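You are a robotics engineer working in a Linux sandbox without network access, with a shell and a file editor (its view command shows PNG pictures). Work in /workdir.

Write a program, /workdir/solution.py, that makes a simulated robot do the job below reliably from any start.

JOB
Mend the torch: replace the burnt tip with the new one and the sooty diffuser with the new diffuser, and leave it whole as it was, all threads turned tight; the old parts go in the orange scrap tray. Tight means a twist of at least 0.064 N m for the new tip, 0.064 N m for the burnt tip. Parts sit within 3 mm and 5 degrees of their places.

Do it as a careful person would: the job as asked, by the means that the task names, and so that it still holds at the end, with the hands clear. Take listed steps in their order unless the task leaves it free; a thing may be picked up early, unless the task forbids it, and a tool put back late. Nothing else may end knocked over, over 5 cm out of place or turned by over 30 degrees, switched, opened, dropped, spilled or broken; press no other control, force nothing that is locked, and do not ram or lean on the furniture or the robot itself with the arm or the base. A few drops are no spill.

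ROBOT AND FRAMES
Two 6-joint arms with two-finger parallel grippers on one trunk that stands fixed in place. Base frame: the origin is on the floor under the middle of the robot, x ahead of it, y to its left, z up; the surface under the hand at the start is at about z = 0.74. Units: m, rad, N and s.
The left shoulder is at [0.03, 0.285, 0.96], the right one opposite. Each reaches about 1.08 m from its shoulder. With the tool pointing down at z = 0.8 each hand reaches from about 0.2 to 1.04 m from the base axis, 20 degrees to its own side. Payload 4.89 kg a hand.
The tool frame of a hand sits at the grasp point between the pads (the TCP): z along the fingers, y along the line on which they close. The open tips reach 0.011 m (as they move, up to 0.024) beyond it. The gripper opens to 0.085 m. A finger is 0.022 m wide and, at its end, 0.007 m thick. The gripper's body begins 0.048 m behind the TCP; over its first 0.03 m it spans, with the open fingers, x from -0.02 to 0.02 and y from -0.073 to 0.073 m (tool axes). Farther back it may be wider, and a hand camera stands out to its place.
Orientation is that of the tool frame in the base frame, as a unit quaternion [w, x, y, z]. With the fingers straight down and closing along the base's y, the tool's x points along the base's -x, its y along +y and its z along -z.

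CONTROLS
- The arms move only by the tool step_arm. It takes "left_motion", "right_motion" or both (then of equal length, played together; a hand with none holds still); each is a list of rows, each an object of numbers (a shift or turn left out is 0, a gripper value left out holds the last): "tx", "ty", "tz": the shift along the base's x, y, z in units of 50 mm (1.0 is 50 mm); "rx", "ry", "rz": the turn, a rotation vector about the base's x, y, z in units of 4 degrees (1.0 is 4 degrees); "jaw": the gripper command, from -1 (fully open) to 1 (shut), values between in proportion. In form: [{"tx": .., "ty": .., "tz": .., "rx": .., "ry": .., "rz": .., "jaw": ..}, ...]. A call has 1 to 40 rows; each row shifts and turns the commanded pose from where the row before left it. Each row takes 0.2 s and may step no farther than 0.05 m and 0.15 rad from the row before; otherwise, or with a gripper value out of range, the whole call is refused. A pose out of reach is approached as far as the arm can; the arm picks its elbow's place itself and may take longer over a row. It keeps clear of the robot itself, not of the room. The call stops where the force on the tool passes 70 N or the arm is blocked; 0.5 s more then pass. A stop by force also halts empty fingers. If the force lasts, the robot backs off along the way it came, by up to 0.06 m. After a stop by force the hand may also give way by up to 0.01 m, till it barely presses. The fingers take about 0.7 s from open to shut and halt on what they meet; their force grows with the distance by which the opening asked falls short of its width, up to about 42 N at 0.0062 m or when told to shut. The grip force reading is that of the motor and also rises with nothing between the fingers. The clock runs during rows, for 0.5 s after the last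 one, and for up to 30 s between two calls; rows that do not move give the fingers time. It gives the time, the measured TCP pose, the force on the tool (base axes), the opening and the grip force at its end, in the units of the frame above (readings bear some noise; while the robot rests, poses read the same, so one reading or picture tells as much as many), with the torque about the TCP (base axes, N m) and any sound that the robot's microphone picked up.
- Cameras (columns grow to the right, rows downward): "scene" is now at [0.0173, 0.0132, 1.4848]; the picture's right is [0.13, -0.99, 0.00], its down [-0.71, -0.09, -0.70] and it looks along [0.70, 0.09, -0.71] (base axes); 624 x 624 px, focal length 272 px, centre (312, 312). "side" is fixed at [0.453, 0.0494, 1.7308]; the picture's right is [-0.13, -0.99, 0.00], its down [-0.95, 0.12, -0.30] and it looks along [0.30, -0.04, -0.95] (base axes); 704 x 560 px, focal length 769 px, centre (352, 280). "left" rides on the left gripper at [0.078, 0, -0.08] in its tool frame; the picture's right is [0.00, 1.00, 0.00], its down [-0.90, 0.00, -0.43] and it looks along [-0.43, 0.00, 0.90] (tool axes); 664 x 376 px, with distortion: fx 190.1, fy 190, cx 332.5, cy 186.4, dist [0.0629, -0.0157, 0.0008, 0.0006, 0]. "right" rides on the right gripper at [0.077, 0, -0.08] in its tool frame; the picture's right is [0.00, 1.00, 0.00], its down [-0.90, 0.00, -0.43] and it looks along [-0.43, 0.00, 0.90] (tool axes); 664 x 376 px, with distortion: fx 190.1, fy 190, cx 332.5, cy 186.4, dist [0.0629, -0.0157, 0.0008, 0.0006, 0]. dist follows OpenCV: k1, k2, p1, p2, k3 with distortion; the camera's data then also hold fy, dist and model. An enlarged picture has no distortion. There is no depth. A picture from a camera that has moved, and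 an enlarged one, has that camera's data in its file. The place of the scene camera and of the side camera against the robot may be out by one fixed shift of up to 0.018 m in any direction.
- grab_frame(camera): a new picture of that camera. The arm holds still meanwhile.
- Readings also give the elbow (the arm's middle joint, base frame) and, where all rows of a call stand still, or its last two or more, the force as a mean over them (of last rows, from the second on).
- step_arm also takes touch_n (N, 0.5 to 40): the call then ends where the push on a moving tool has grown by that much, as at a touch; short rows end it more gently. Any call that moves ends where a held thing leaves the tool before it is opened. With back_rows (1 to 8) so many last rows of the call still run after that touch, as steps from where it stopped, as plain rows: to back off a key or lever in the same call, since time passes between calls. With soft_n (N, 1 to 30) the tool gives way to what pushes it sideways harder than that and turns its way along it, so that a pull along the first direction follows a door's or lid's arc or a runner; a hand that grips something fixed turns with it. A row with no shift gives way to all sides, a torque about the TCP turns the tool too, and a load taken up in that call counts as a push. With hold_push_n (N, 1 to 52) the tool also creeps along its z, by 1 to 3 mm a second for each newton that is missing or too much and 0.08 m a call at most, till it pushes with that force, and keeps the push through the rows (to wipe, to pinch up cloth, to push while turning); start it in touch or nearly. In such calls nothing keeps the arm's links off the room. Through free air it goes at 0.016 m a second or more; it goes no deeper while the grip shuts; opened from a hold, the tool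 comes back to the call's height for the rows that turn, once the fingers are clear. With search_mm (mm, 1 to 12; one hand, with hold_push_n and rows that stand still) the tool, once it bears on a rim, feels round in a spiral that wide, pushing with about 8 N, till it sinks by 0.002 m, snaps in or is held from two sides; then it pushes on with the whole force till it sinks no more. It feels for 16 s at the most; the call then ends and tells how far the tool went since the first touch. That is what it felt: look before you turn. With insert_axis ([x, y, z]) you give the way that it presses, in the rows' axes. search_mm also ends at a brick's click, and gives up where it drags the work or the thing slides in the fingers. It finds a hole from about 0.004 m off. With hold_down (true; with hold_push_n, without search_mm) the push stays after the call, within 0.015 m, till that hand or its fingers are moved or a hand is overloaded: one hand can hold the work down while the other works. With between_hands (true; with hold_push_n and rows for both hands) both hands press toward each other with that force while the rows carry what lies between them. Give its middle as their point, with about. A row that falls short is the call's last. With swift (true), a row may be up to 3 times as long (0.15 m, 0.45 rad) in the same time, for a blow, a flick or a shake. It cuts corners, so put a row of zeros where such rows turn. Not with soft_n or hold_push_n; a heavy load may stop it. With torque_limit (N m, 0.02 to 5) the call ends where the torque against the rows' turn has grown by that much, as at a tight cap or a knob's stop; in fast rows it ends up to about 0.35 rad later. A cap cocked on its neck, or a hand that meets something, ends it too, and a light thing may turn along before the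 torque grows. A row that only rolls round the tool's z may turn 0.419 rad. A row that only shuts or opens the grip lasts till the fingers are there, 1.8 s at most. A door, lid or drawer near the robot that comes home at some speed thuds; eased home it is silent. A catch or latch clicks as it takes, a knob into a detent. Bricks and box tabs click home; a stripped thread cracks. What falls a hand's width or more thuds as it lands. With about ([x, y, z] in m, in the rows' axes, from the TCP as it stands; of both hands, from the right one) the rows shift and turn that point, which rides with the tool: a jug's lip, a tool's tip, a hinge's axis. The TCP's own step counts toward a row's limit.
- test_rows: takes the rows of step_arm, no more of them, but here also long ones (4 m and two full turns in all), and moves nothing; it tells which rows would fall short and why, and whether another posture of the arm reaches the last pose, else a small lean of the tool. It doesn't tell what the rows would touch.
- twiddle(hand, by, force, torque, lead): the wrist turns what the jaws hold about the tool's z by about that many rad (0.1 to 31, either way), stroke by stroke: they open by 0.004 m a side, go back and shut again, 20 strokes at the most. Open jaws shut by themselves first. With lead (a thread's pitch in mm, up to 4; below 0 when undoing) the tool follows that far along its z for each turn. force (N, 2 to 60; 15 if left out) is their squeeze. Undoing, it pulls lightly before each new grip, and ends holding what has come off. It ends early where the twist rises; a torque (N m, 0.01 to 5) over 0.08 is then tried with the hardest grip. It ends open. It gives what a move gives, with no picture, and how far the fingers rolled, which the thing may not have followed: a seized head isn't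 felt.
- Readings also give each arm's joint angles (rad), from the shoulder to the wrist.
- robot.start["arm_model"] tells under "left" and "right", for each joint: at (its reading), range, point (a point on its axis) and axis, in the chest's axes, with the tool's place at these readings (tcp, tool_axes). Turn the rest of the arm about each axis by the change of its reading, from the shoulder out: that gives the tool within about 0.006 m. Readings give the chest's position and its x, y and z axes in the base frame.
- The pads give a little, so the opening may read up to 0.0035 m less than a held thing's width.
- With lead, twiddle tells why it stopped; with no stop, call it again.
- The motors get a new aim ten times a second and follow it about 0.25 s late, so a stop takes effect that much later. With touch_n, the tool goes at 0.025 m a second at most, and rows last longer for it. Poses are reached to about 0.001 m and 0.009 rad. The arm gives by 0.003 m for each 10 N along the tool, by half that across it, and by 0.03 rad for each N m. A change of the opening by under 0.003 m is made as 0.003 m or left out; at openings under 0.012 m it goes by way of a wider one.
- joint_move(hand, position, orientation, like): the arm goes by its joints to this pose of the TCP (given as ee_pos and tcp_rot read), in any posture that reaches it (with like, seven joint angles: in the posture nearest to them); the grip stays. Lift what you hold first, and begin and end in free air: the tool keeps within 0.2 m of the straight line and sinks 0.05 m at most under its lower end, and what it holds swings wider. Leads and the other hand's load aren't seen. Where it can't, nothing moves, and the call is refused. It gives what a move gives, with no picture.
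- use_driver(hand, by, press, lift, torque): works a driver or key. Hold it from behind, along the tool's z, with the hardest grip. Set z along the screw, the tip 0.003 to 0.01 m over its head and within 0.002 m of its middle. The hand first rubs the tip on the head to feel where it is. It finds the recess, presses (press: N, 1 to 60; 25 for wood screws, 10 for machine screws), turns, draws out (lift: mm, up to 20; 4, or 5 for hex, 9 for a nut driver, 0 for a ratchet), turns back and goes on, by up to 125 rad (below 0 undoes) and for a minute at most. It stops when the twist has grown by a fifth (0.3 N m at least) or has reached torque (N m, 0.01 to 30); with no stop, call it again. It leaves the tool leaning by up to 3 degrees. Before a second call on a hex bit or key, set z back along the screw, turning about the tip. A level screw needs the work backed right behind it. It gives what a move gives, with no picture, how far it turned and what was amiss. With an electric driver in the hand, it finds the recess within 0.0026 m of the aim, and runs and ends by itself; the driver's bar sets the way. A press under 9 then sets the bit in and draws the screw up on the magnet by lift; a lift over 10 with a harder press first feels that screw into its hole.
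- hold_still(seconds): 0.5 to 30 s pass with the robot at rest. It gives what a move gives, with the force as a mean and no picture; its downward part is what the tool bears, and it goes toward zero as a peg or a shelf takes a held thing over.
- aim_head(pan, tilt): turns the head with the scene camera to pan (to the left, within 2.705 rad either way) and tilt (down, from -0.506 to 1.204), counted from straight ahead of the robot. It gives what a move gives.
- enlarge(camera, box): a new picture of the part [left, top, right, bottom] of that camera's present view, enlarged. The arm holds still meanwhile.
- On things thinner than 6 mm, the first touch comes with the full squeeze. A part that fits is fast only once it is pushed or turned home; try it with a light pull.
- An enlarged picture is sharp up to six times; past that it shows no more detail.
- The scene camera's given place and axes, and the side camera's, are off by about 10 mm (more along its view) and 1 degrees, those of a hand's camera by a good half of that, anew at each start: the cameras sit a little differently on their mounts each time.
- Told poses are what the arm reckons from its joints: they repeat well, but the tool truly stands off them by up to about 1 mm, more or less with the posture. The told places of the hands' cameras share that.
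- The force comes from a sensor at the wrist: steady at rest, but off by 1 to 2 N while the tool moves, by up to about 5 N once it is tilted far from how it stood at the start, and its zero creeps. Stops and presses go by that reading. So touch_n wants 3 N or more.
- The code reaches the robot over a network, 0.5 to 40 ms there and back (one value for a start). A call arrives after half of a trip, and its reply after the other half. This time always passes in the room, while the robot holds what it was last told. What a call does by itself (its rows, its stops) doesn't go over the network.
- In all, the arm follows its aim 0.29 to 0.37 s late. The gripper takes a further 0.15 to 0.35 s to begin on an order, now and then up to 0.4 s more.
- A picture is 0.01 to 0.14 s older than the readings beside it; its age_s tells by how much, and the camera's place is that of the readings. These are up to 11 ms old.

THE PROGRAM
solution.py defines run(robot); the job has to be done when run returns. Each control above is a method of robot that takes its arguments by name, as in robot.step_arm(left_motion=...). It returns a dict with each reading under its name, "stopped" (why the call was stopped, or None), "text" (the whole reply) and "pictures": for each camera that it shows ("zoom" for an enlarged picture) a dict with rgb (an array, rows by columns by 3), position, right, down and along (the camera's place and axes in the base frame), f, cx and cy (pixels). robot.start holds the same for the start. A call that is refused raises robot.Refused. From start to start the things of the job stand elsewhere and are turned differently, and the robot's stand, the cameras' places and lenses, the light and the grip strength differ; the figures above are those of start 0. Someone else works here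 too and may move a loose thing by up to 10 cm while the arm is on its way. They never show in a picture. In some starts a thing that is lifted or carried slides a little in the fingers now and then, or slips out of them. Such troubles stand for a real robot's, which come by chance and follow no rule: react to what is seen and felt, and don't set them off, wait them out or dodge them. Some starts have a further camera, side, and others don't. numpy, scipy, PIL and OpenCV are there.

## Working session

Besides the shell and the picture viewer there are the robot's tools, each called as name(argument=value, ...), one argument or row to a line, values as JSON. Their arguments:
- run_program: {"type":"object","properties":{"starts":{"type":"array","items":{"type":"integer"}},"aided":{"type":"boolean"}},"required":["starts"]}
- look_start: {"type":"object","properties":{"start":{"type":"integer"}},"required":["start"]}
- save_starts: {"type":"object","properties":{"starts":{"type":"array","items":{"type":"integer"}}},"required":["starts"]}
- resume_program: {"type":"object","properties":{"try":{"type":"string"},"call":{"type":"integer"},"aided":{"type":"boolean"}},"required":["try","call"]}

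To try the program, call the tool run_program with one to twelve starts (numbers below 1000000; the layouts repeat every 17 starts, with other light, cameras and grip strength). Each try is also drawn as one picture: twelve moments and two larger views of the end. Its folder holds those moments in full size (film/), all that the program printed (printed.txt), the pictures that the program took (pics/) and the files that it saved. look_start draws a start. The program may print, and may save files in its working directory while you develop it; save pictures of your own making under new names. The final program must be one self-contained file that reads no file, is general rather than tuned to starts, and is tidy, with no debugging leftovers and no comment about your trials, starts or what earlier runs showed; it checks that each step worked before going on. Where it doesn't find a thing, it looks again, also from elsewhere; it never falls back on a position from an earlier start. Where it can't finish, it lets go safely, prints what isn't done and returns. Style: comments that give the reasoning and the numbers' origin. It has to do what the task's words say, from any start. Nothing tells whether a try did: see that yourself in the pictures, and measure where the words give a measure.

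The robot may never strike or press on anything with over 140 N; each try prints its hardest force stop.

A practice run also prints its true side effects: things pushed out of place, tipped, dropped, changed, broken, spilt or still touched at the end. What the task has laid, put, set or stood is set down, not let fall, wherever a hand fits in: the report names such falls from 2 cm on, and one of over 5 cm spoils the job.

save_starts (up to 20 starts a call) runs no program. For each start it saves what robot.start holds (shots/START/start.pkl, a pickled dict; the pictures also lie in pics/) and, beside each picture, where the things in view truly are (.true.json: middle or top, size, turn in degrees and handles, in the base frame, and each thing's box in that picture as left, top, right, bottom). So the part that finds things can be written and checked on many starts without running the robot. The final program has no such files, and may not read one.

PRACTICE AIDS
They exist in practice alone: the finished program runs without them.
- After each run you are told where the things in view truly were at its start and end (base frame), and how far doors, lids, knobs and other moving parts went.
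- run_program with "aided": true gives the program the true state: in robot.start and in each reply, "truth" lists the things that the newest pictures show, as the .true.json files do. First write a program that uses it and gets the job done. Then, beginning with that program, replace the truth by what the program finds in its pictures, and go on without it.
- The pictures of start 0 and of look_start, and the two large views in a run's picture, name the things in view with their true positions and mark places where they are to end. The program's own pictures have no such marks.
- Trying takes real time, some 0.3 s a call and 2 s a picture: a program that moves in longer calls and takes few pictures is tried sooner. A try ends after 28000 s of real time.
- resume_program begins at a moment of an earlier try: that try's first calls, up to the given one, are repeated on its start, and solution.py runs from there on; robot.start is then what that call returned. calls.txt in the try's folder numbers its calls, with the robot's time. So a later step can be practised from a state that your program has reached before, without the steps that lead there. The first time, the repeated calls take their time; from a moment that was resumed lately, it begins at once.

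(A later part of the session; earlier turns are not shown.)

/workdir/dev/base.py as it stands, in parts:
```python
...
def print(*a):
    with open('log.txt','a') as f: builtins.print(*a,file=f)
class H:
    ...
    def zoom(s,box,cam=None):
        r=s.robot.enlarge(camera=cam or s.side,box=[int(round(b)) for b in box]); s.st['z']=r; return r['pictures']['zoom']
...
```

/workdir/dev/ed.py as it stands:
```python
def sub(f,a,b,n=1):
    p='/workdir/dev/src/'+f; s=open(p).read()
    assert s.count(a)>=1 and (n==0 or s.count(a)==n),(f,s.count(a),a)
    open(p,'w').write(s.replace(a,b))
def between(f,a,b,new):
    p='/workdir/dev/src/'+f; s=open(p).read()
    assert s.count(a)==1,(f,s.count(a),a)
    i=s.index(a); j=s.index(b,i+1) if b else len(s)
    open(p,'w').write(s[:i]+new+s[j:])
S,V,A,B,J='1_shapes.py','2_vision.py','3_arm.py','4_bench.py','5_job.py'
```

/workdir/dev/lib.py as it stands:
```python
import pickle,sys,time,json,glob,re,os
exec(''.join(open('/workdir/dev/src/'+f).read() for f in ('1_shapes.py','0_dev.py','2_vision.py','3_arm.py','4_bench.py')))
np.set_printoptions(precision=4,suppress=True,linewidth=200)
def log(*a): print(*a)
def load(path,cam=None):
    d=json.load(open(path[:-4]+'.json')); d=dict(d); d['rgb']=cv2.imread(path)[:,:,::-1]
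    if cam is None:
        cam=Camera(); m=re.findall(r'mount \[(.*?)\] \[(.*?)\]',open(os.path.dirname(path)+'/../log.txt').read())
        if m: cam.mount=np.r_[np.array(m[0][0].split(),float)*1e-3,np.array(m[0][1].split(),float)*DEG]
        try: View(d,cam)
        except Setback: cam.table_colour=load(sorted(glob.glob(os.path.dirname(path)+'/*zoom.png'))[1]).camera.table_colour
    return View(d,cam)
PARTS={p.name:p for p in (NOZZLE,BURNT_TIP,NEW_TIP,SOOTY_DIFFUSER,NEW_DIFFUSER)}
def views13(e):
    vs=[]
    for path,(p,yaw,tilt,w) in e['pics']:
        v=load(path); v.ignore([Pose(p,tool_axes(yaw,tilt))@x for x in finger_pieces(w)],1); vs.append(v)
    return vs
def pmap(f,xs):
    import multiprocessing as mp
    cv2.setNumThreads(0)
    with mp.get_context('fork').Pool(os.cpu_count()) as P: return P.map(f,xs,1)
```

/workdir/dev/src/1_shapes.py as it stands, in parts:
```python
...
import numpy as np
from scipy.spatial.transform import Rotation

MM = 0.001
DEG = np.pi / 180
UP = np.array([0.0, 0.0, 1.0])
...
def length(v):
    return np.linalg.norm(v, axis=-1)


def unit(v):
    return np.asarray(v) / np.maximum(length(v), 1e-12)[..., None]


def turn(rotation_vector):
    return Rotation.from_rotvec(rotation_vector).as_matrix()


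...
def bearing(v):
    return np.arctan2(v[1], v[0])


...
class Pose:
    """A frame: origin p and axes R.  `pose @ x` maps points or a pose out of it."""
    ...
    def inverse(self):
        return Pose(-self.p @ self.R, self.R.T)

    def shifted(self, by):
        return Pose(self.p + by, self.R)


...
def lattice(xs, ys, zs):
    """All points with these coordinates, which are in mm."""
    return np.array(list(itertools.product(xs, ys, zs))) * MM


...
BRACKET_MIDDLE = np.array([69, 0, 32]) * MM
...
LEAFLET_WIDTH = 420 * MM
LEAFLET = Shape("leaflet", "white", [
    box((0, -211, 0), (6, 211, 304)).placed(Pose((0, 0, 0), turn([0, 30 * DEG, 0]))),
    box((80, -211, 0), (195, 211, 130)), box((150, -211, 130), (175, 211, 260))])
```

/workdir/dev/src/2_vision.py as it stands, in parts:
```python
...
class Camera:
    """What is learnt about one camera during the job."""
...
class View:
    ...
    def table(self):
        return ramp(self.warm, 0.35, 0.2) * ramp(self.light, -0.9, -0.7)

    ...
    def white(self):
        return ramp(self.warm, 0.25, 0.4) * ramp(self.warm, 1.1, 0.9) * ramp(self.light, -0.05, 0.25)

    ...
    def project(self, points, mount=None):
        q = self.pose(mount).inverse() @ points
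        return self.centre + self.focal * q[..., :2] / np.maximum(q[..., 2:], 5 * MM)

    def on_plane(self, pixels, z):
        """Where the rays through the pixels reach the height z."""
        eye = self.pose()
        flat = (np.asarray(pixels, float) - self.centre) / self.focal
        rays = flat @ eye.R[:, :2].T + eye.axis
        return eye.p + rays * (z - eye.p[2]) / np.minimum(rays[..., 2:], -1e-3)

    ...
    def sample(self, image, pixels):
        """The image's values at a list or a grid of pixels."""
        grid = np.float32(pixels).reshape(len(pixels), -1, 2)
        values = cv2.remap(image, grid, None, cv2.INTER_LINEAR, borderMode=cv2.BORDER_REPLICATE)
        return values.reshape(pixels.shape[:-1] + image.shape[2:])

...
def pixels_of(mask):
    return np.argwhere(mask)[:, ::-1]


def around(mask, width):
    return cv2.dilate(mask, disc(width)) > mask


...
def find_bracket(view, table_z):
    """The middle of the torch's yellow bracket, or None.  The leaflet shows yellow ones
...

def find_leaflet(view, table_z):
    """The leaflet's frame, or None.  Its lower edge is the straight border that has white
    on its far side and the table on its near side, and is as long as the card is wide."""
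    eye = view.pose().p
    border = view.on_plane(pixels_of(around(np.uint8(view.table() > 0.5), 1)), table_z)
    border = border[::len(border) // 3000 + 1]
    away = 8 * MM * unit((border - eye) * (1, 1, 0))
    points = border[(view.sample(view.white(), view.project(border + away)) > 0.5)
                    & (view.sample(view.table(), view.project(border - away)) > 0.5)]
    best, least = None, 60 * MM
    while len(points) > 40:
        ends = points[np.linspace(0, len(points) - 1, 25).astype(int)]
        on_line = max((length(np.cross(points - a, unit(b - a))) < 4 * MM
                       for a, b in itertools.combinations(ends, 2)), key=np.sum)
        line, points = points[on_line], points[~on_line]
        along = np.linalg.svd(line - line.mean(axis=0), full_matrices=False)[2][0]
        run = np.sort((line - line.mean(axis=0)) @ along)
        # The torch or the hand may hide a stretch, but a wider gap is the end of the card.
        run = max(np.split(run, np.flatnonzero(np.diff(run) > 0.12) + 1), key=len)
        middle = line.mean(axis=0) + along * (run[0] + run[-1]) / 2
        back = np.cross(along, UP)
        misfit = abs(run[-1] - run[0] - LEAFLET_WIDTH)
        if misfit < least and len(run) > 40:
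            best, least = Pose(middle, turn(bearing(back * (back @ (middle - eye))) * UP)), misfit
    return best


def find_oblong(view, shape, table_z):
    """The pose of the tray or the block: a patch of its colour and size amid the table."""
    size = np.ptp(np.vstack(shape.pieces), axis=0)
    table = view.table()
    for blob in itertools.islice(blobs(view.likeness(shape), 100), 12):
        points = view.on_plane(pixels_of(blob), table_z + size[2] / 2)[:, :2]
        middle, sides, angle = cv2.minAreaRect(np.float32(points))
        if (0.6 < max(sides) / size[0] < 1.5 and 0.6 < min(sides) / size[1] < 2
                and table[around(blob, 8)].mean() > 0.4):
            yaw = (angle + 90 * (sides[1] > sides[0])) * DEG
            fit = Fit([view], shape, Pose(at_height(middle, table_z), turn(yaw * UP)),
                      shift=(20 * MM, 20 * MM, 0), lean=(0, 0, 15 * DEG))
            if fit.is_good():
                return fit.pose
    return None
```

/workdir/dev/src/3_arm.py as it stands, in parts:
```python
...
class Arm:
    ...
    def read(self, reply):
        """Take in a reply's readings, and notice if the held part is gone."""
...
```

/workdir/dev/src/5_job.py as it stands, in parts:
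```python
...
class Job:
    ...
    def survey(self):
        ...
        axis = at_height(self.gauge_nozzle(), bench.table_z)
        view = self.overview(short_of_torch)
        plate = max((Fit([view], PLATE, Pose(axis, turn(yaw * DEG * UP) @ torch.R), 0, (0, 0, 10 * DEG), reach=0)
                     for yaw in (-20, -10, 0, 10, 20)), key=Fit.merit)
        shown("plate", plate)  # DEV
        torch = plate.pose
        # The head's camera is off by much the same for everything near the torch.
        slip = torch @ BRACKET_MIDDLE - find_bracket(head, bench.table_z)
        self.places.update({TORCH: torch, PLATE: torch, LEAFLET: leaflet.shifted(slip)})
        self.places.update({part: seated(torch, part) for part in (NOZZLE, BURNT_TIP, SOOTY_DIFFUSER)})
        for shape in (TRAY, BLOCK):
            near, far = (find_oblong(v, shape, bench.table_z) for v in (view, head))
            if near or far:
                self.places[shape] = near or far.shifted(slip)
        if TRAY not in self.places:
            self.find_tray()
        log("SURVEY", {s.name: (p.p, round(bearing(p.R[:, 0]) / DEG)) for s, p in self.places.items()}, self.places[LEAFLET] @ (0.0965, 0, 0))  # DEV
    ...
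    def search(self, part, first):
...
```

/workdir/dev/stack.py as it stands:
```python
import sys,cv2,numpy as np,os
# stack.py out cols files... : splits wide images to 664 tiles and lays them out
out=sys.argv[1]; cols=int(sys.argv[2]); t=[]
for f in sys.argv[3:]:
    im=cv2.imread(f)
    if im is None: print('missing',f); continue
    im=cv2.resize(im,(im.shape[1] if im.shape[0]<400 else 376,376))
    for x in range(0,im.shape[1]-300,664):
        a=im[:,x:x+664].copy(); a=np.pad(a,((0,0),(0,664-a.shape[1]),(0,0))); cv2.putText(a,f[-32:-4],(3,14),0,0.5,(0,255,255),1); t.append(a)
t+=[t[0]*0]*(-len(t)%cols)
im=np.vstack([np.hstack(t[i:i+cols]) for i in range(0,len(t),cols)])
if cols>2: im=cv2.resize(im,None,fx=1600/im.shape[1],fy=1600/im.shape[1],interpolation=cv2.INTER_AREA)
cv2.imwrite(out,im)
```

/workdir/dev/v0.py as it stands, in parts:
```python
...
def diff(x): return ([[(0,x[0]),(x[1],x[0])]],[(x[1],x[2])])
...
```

View /tmp/b.png

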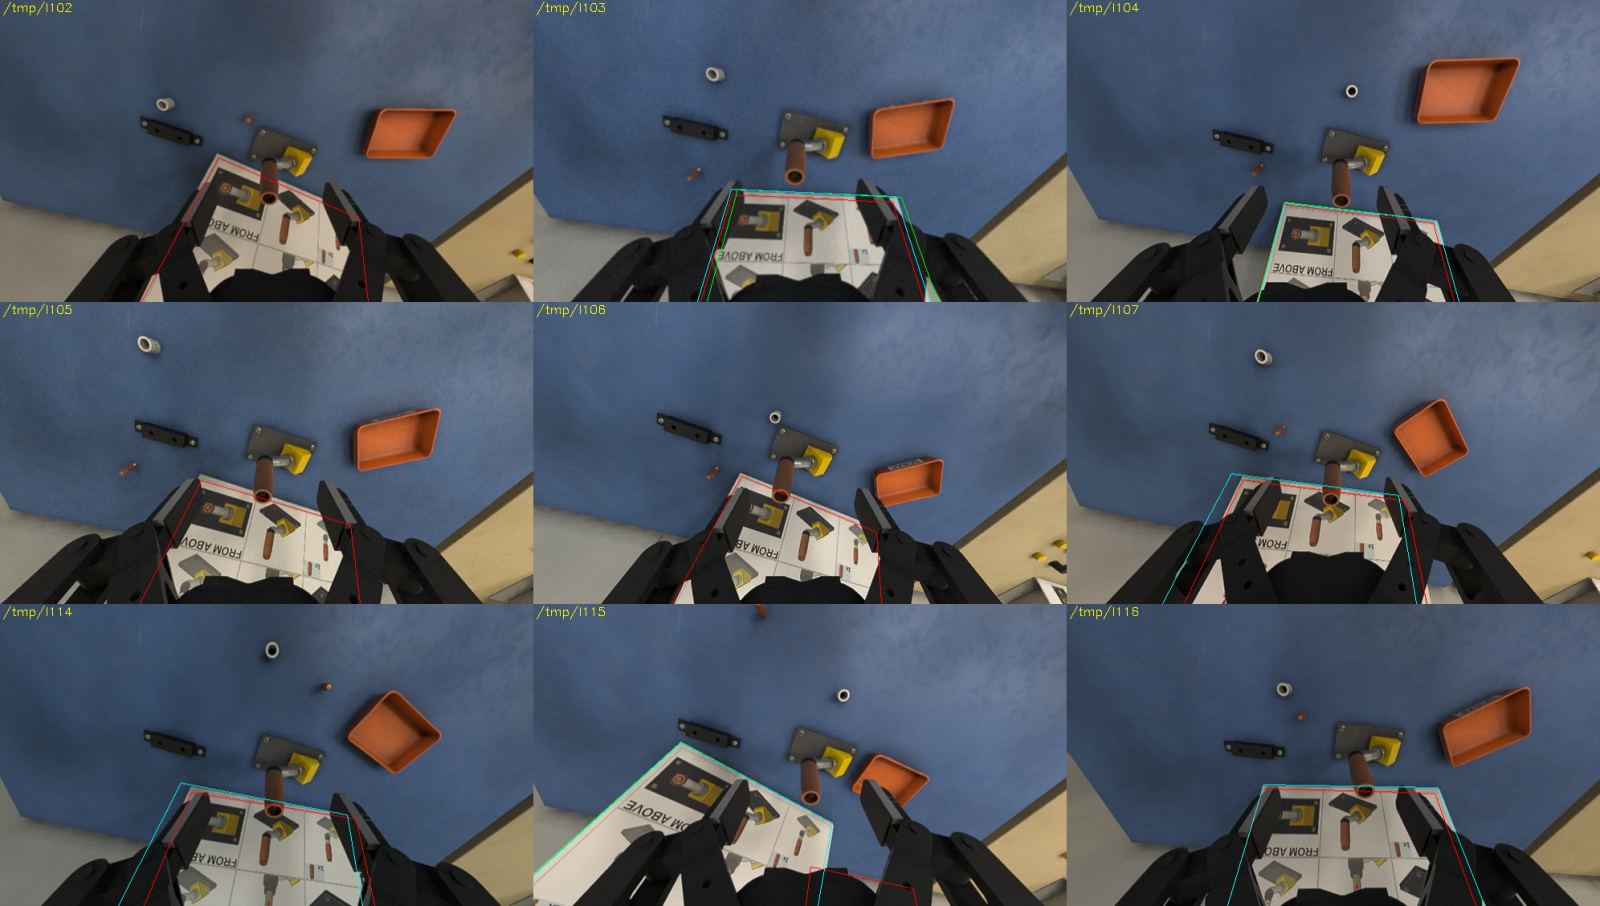

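```bash
cd /workdir/dev && cp -r src src_bak_ctx5 && cat > e.py <<'EOF'
from ed import *
between(V,'def find_leaflet(view, table_z):','def find_oblong','''def white_border(view, table_z):
    """The points that have white on their far side and the table on their near side."""
    border = view.on_plane(pixels_of(around(np.uint8(view.table() > 0.5), 1)), table_z)
    border = border[::len(border) // 3000 + 1]
    away = 8 * MM * unit((border - view.pose().p) * (1, 1, 0))
    return border[(view.sample(view.white(), view.project(border + away)) > 0.5)
                  & (view.sample(view.table(), view.project(border - away)) > 0.5)]


def find_leaflet(view, table_z):
    """The leaflet's frame, or None.  Its lower edge is a straight white border as long as
    the card is wide.  Unlike the table's own edge, it has more table behind its ends."""
    points, behind = white_border(view, table_z), lattice((30, 60, 90), (-300, -260, 260, 300), [0])
    best, least = None, 60 * MM
    while len(points) > 40:
        ends = points[np.linspace(0, len(points) - 1, 25).astype(int)]
        on_line = max((length(np.cross(points - a, unit(b - a))) < 4 * MM
                       for a, b in itertools.combinations(ends, 2)), key=np.sum)
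        line, points = points[on_line], points[~on_line]
        along = np.linalg.svd(line - line.mean(axis=0), full_matrices=False)[2][0]
        run = np.sort((line - line.mean(axis=0)) @ along)
        # The torch may hide a stretch, but a wider gap is the end of the card.
        run = max(np.split(run, np.flatnonzero(np.diff(run) > 0.12) + 1), key=len)
        middle = line.mean(axis=0) + along * (run[0] + run[-1]) / 2
        back = np.cross(along, UP)
        pose = Pose(middle, turn(bearing(back * (back @ (middle - view.pose().p))) * UP))
        misfit = abs(run[-1] - run[0] - LEAFLET_WIDTH)
        log("   leaflet?", pose.p, misfit, len(run), view.sample(view.table(), view.project(pose @ behind)).mean())  # DEV
        if misfit < least and len(run) > 40 and view.sample(view.table(), view.project(pose @ behind)).mean() > 0.3:
            best, least = pose, misfit
    return best


def refine_leaflet(view, leaflet):
    """The leaflet's frame, moved on to the stretch of its edge that a closer view shows."""
    back, along, _ = (leaflet.inverse() @ white_border(view, leaflet.p[2])).T
    near = (abs(back) < 40 * MM) & (abs(along) < LEAFLET_WIDTH / 2)
    if near.sum() < 40:
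        return leaflet
    slope, offset = siegelslopes(back[near], along[near])
    return leaflet @ Pose((offset, 0, 0), turn(-slope * UP))


''')
sub(S,'from scipy.spatial.transform import Rotation\n','from scipy.spatial.transform import Rotation\nfrom scipy.stats import siegelslopes\n')
sub(J,'LEAFLET: leaflet.shifted(slip)}','LEAFLET: refine_leaflet(view, leaflet.shifted(slip))}')
EOF
python3 e.py; cat > t10.py <<'EOF'
exec(open('lib.py').read())
for r in sorted(glob.glob('/workdir/runs/01[134]_*')):
    L=open(r+'/log.txt').read(); n=r.split('start')[1]
    tz=float(re.search(r'table ([\d.]+)',L)[1])
    m=re.search(r"'torch': \(array\(\[(.*?)\]\), (-?\d+)",L); torch=Pose(np.array(m[1].split(','),float),turn(int(m[2])*DEG*UP))
    zs=sorted(glob.glob(r+'/pics/*zoom.png'))
    print(n)
    h=load(zs[0],Camera()); l0=find_leaflet(h,0.74)
    if not l0: print("NONE"); continue
    slip=torch@BRACKET_MIDDLE-find_bracket(h,tz); l1=l0.shifted(slip)
    v=load(zs[8]); l2=refine_leaflet(v,l1)
    print('   => slip',(slip*1e3).round(),((l1.inverse()@l2).p*1e3).round(),round(bearing((l1.inverse()@l2).R[:,0])/DEG,1),l2.p,round(bearing(l2.R[:,0])/DEG,1))
    im=np.ascontiguousarray(v.picture['rgb'][:,:,::-1])
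    for P,c in ((l0,(0,0,255)),(l2,(0,255,0))):
        cv2.polylines(im,[cv2.convexHull(np.int32(v.project(P@LEAFLET.pieces[0])))],True,c,1)
    cv2.imwrite('/tmp/l%s.png'%n,im[130:,80:560])
EOF
python3 t10.py; python3 stack.py /tmp/b.png 4 /tmp/l10[2-9].png /tmp/l11[0-8].png /tmp/l12[1-3].png
```

```text
1
   leaflet? [ 0.8876 -0.0431  0.74  ] 0.002388725326184782 125 1.0
   leaflet? [ 0.892  -0.7319  0.74  ] 0.09526033318722621 114 0.0
   leaflet? [1.1191 0.3436 0.74  ] 0.19376486679208094 68 0.0
   leaflet? [0.5033 0.6256 0.74  ] 0.1301780584342977 54 0.5
   => slip [57. 26.  0.] [-10.  -0.   0.] -1.1 [ 0.9351 -0.0195  0.74  ] 10.1
13
   leaflet? [ 0.9174 -0.0565  0.74  ] 0.0032785060600143967 138 1.0
   leaflet? [1.1878 0.3765 0.74  ] 0.00013493952719145774 131 0.0
   leaflet? [ 0.8982 -0.5964  0.74  ] 0.09882093053028956 109 0.5
   leaflet? [0.7766 0.7027 0.74  ] 0.1593751743358749 41 0.5
   leaflet? [ 0.6995 -0.6817  0.74  ] 0.22359931898076427 29 0.5
   leaflet? [0.6564 0.0202 0.74  ] 0.40348919600939526 9 0.57800263
   => slip [14.  8.  0.] [-9. -0.  0.] 0.7 [ 0.9228 -0.0455  0.74  ] -15.4
2
   leaflet? [1.0258 0.0404 0.74  ] 0.0065580275909027375 139 1.0
   leaflet? [ 0.9995 -0.6898  0.74  ] 0.1328529748634975 124 0.49195695
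   leaflet? [1.2558 0.4305 0.74  ] 0.23224290693900462 61 0.0
   leaflet? [0.773  0.6609 0.74  ] 0.09902291140793767 53 0.5
   leaflet? [ 0.7292 -0.0793  0.74  ] 0.4071886602713125 7 1.0
   => slip [-6. 23.  0.] [-18.   0.   0.] -1.1 [1.0025 0.0606 0.74  ] 6.8
3
   leaflet? [0.8703 0.0548 0.74  ] 0.016537657176044496 130 1.0
   leaflet? [1.1179 0.4271 0.74  ] 0.18498983562740623 73 0.0
   leaflet? [ 0.9089 -0.606   0.74  ] 0.02100388314011009 100 0.5
   leaflet? [ 0.771  -0.7467  0.74  ] 0.1274283431733877 57 0.5
   leaflet? [0.6232 0.668  0.74  ] 0.11900152794253455 50 0.5
   => slip [ 53. -12.   0.] [-5.  0.  0.] -1.1 [0.9187 0.0435 0.74  ] -4.3
4
   leaflet? [ 1.1087 -0.4531  0.74  ] 0.09294010542898451 93 0.0
   leaflet? [0.8186 0.104  0.74  ] 0.00216662123443212 128 0.91644174
   leaflet? [ 0.9638 -0.622   0.74  ] 0.1345290648357062 57 0.5
   leaflet? [ 0.9199 -0.7648  0.74  ] 0.08697900457056895 43 0.5
   leaflet? [0.7448 0.7575 0.74  ] 0.04665108720610128 43 0.5
   leaflet? [ 1.0425 -0.9629  0.74  ] 0.2703506052030954 23 0.0
   leaflet? [0.2408 0.4404 0.74  ] 0.38880824297524463 11 0.5
   => slip [  6. -19.   0.] [-10.   0.   0.] -1.6 [0.8141 0.0854 0.74  ] -5.6
6
   leaflet? [1.2612 0.2473 0.74  ] 0.04966118538127334 132 0.0
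   leaflet? [ 0.9871 -0.1942  0.74  ] 0.006935912367970254 124 1.0
   leaflet? [ 1.0482 -0.7029  0.74  ] 0.05280076899839442 70 0.5
   leaflet? [0.8915 0.7608 0.74  ] 0.0063670266979277135 44 0.16666667
   leaflet? [ 0.9524 -0.8351  0.74  ] 0.10759922363563457 42 0.5
   leaflet? [0.7267 0.5615 0.74  ] 0.34037430050122897 12 0.5
   => slip [-4.  8.  0.] [-11.   0.   0.] 1.5 [ 0.9726 -0.1845  0.74  ] -10.4
102
   leaflet? [ 1.1716 -0.4129  0.74  ] 0.09680002493832296 73 0.0
   leaflet? [0.8681 0.1156 0.74  ] 0.0013073833836045323 127 1.0
   leaflet? [ 0.9595 -0.5778  0.74  ] 0.015583427289886875 94 0.5
   leaflet? [ 0.8637 -0.7113  0.74  ] 0.10223310142293213 53 0.5
   leaflet? [0.8451 0.7144 0.74  ] 0.1405623469721295 40 0.5
   => slip [ 9. -3.  0.] [-13.   0.   0.] 0.3 [0.8645 0.1143 0.74  ] -6.6
103
   leaflet? [ 0.9605 -0.0038  0.74  ] 0.007920860223447568 135 1.0
   leaflet? [ 1.0193 -0.6958  0.74  ] 0.02332513866738406 84 0.5
   leaflet? [1.2193 0.4172 0.74  ] 0.21524162362230426 64 0.0
   leaflet? [0.6731 0.6637 0.74  ] 0.1580173598687245 35 0.5
   leaflet? [ 0.8832 -0.7861  0.74  ] 0.2158605784905573 31 0.5
   => slip [ -8. -12.   0.] [-17.   0.   0.] -0.4 [ 0.9358 -0.0186  0.74  ] 9.9
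104
   leaflet? [1.0038 0.0475 0.74  ] 0.005891187713765456 114 1.0
   leaflet? [ 0.9986 -0.6627  0.74  ] 0.045409064580542224 77 0.5
   leaflet? [ 0.8913 -0.8383  0.74  ] 0.04334940345073146 43 0.5
   leaflet? [0.832  0.7436 0.74  ] 0.02437329750014755 43 0.5
   leaflet? [1.2354 0.4231 0.74  ] 0.27261622904210703 40 0.0
   leaflet? [1.0033 0.9918 0.74  ] 0.29822621135284355 15 0.0
   leaflet? [1.2306 0.51   0.74  ] 0.3976337630205523 7 0.0
   leaflet? [ 0.7162 -0.071   0.74  ] 0.4052126461884688 7 1.0
   => slip [10. 17.  0.] [-10.   0.   0.] 0.3 [1.0033 0.0632 0.74  ] 6.7
105
   leaflet? [0.9328 0.0444 0.74  ] 0.00811515365358273 145 1.0
   leaflet? [ 0.9459 -0.6482  0.74  ] 0.13755677203481526 123 0.41666666
   leaflet? [1.2067 0.4438 0.74  ] 0.17839821395262326 78 0.0
   leaflet? [0.6477 0.6407 0.74  ] 0.20707560983984288 45 0.5
   leaflet? [ 0.6985 -0.6998  0.74  ] 0.316892186533025 20 0.5
   => slip [-0. -1.  0.] [-16.   0.   0.] -1.2 [0.917 0.044 0.74 ] -4.2
106
   leaflet? [ 1.065  -0.4369  0.74  ] 0.08988412535330093 101 0.0
   leaflet? [0.8103 0.1099 0.74  ] 0.0003363234579332741 166 0.9097541
   leaflet? [ 0.8792 -0.5998  0.74  ] 0.0787743077260682 95 0.5
   leaflet? [ 0.7395 -0.6476  0.74  ] 0.3174666471452725 26 0.5
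   leaflet? [ 0.2321 -0.3619  0.74  ] 0.4089431273566626 10 0.5
   => slip [ 16. -27.   0.] [-13.   0.   0.] 1.7 [0.8133 0.0846 0.74  ] -5.6
107
   leaflet? [0.941  0.0286 0.74  ] 0.010182728340755232 134 1.0
   leaflet? [ 0.9652 -0.6006  0.74  ] 0.1250449031468885 114 0.0
   leaflet? [1.2611 0.4842 0.74  ] 0.13267022464321038 91 0.0
   leaflet? [0.705  0.2121 0.74  ] 0.3483398497337966 17 1.0
   leaflet? [0.6393 0.6686 0.74  ] 0.35595556287044505 15 0.5
   => slip [ 6. -2.  0.] [-15.   0.   0.] 0.5 [0.9321 0.0236 0.74  ] 11.1
108
   leaflet? [ 0.9929 -0.1946  0.74  ] 0.012805083028352093 119 1.0
   leaflet? [1.2736 0.2712 0.74  ] 0.058812880884581475 102 0.0
   leaflet? [ 0.9938 -0.7276  0.74  ] 0.11914091569724011 78 0.083333336
   leaflet? [0.6181 0.713  0.74  ] 0.05060519947927383 33 0.5
   leaflet? [1.2756 0.3012 0.74  ] 0.010502777393752438 25 0.0
   leaflet? [ 0.709  -0.8189  0.74  ] 0.2448739569415539 13 0.5
   => slip [-0.  4.  0.] [-20.   0.   0.] 0.3 [ 0.9727 -0.1865  0.74  ] -10.6
109
   leaflet? [ 0.9344 -0.0213  0.74  ] 0.0006339864429563691 138 1.0
   leaflet? [ 0.9258 -0.6288  0.74  ] 0.09471020450758866 122 0.26198018
   leaflet? [1.1592 0.405  0.74  ] 0.10133743926813449 103 0.0
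   leaflet? [0.5765 0.6305 0.74  ] 0.2518649853671199 39 0.5
   leaflet? [ 0.6536 -0.7029  0.74  ] 0.36370530109661353 12 0.5
   => slip [31. -7.  0.] [-15.   0.   0.] -1.2 [ 0.9504 -0.0288  0.74  ] 1.1
110
   leaflet? [0.8195 0.0504 0.74  ] 0.0014513212500478767 164 1.0
   leaflet? [ 0.8598 -0.6221  0.74  ] 0.0008535127078310167 123 0.5
   leaflet? [1.0833 0.4294 0.74  ] 0.14377752841596192 105 0.0
   leaflet? [0.2292 0.4329 0.74  ] 0.3978063545423245 9 0.5
   => slip [ 20. -11.   0.] [0. 0. 0.] 0.0 [ 0.8796 -0.6327  0.74  ] -89.9
111
   leaflet? [0.9279 0.0354 0.74  ] 0.01028357363735638 123 1.0
   leaflet? [1.1676 0.4241 0.74  ] 0.1452174705280102 80 0.0
   leaflet? [ 0.8806 -0.6037  0.74  ] 0.096212293837529 111 0.5
   leaflet? [0.8175 0.7265 0.74  ] 0.0570338439412954 53 0.5
   leaflet? [ 0.7115 -0.7367  0.74  ] 0.11565547375594548 42 0.5
   => slip [27. 22.  0.] [-9.  0.  0.] 0.9 [0.9464 0.0578 0.74  ] -0.2
112
   leaflet? [ 0.9821 -0.054   0.74  ] 0.006280222303983396 133 1.0
   leaflet? [ 0.9718 -0.6562  0.74  ] 0.12963108232955406 121 0.16666667
   leaflet? [1.2412 0.4002 0.74  ] 0.10773705778111892 79 0.0
   leaflet? [0.6389 0.6587 0.74  ] 0.1648498867691986 43 0.5
   leaflet? [ 0.6875 -0.7277  0.74  ] 0.32704926107181626 19 0.5
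   leaflet? [ 1.2463 -0.6389  0.74  ] 0.4090900819463952 5 0.5
   => slip [12.  5.  0.] [-19.   0.   0.] -0.7 [ 0.9748 -0.0498  0.74  ] 0.3
113
   leaflet? [ 0.9295 -0.0635  0.74  ] 0.0032394446354500617 132 1.0
   leaflet? [1.174  0.3751 0.74  ] 0.05106417445094219 112 0.0
   leaflet? [ 0.9029 -0.6432  0.74  ] 0.12032810910710706 117 0.5
   leaflet? [0.692  0.6918 0.74  ] 0.0947813670377603 48 0.5
   leaflet? [ 0.6883 -0.7302  0.74  ] 0.23535618950165138 24 0.5
   => slip [21.  0.  0.] [-13.   0.   0.] -0.5 [ 0.9373 -0.0621  0.74  ] -4.3
114
   leaflet? [ 0.8535 -0.0014  0.74  ] 0.00445252108895039 138 1.0
   leaflet? [1.1262 0.4246 0.74  ] 0.18772543119835106 72 0.0
   leaflet? [ 0.9054 -0.6653  0.74  ] 0.06338992289738549 111 0.5
   leaflet? [0.612 0.663 0.74 ] 0.128337406278552 49 0.5
   leaflet? [ 0.7153 -0.7488  0.74  ] 0.2348392037170991 27 0.5
   => slip [16.  6.  0.] [-15.   0.   0.] -1.5 [0.8551 0.0027 0.74  ] 5.1
115
   leaflet? [1.1933 0.3804 0.74  ] 0.0013114337124388586 115 0.0
   leaflet? [ 0.9303 -0.0535  0.74  ] 0.005506030479065338 115 1.0
   leaflet? [ 0.9502 -0.5912  0.74  ] 0.04969350216210028 93 0.5
   leaflet? [ 0.8324 -0.7569  0.74  ] 0.034679176108246834 45 0.5
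   leaflet? [0.8583 0.7507 0.74  ] 0.07264947852591114 42 0.5
   leaflet? [0.9901 0.9723 0.74  ] 0.27220918656431764 24 0.0
   leaflet? [ 0.9685 -0.9764  0.74  ] 0.29381505835641675 21 0.0
   => slip [4. 6. 0.] [-12.   0.   0.] 0.2 [ 0.9228 -0.0442  0.74  ] -15.4
116
   leaflet? [ 0.9273 -0.1599  0.74  ] 0.003543845170189408 149 1.0
   leaflet? [1.2226 0.2489 0.74  ] 0.07396520748165875 90 0.0
   leaflet? [ 1.043  -0.7792  0.74  ] 0.09038591482196956 72 0.5
   leaflet? [0.8371 0.5851 0.74  ] 0.05029512360838567 71 0.5
   leaflet? [0.9863 0.7855 0.74  ] 0.2656799704170035 29 0.0
   => slip [-15.  28.   0.] [-15.   0.   0.] 0.6 [ 0.8967 -0.1335  0.74  ] 5.9
117
   leaflet? [ 0.8941 -0.1198  0.74  ] 0.0017618173917361979 137 1.0
   leaflet? [1.1597 0.327  0.74  ] 0.01532852556917963 127 0.0
   leaflet? [ 0.8867 -0.6592  0.74  ] 0.06984164704527973 117 0.0
   leaflet? [0.6336 0.6568 0.74  ] 0.1859032021977076 45 0.5
   => slip [40. 18.  0.] [-10.  -0.   0.] 0.4 [ 0.9243 -0.099   0.74  ] -16.9
118
   leaflet? [ 0.7843 -0.057   0.74  ] 0.0035862541035273643 143 1.0
   leaflet? [1.08   0.3715 0.74  ] 0.12672628393243024 95 0.0
   leaflet? [ 0.881  -0.6567  0.74  ] 0.034839879010595154 93 0.5
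   leaflet? [0.7717 0.6663 0.74  ] 0.07258559592908914 63 0.5
   leaflet? [ 0.7456 -0.7432  0.74  ] 0.2274797216397932 33 0.5
   leaflet? [0.2404 0.3968 0.74  ] 0.4051931396069858 11 0.5
   leaflet? [0.8901 0.8508 0.74  ] 0.3643294287721105 11 0.0
   => slip [12. 19. -0.] [-12.   0.   0.] -0.1 [ 0.7838 -0.0392  0.74  ] 4.1
119
   leaflet? [0.8787 0.1232 0.74  ] 0.004433777067785305 115 1.0
   leaflet? [1.2075 0.5146 0.74  ] 0.20611483402752967 61 0.0
   leaflet? [ 0.9264 -0.577   0.74  ] 0.10862538129028426 110 0.5
   leaflet? [0.8247 0.7484 0.74  ] 0.0978079576979381 54 0.5
   leaflet? [ 0.7568 -0.7152  0.74  ] 0.10400524574223774 52 0.5
   => slip [-1. -7.  0.] [-14.  -0.   0.] -0.0 [0.864  0.1181 0.74  ] -6.7
120
   leaflet? [ 0.9233 -0.0101  0.74  ] 0.007854310892359606 153 1.0
   leaflet? [ 0.9444 -0.667   0.74  ] 0.008767459004800249 108 0.5
   leaflet? [1.1729 0.3928 0.74  ] 0.20965033282198592 76 0.0
   leaflet? [0.7355 0.6043 0.74  ] 0.15985654641876473 55 0.5
   leaflet? [ 0.7053 -0.2526  0.74  ] 0.39387654504935077 9 1.0
   => slip [19. -5.  0.] [-9. -0.  0.] 0.7 [ 0.9334 -0.0164  0.74  ] 10.1
121
   leaflet? [ 1.2483 -0.4901  0.74  ] 0.11509122036701908 78 0.0
   leaflet? [0.9931 0.0638 0.74  ] 0.00025045798569811595 123 1.0
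   leaflet? [ 0.979  -0.6494  0.74  ] 0.11298998197906879 111 0.083333336
   leaflet? [0.6787 0.6804 0.74  ] 0.07649515147901959 68 0.5
   leaflet? [ 0.705  -0.7621  0.74  ] 0.32442435811384757 15 0.5
   => slip [23.  5.  0.] [-14.   0.   0.] -2.5 [1.0017 0.0665 0.74  ] 6.7
122
   leaflet? [0.9023 0.041  0.74  ] 0.0010498904218012028 149 1.0
   leaflet? [ 0.9243 -0.6382  0.74  ] 0.07519617166914366 126 0.5
   leaflet? [1.1658 0.428  0.74  ] 0.19043697474236593 76 0.0
   leaflet? [0.6115 0.612  0.74  ] 0.2627517283035482 32 0.5
   leaflet? [ 0.6998 -0.6768  0.74  ] 0.3492394825658124 18 0.5
   leaflet? [ 0.6608 -0.2665  0.74  ] 0.40385102309624016 9 0.7280488
   => slip [26.  1.  0.] [-11.   0.   0.] -0.3 [0.9177 0.0423 0.74  ] -4.0
123
   leaflet? [ 1.1042 -0.4751  0.74  ] 0.04779701089556604 124 0.0
   leaflet? [0.8295 0.0677 0.74  ] 0.003509762721174703 153 0.9166667
   leaflet? [ 0.9129 -0.662   0.74  ] 0.056173424453598575 88 0.5
   leaflet? [0.8102 0.6864 0.74  ] 0.05558806989582399 56 0.5
   leaflet? [0.2543 0.4156 0.74  ] 0.38527681445771755 25 0.5
   leaflet? [ 0.7744 -0.7233  0.74  ] 0.28317571526655827 24 0.5
   => slip [-5. 12.  0.] [-14.   0.   0.] 0.2 [0.811 0.081 0.74 ] -5.6
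```

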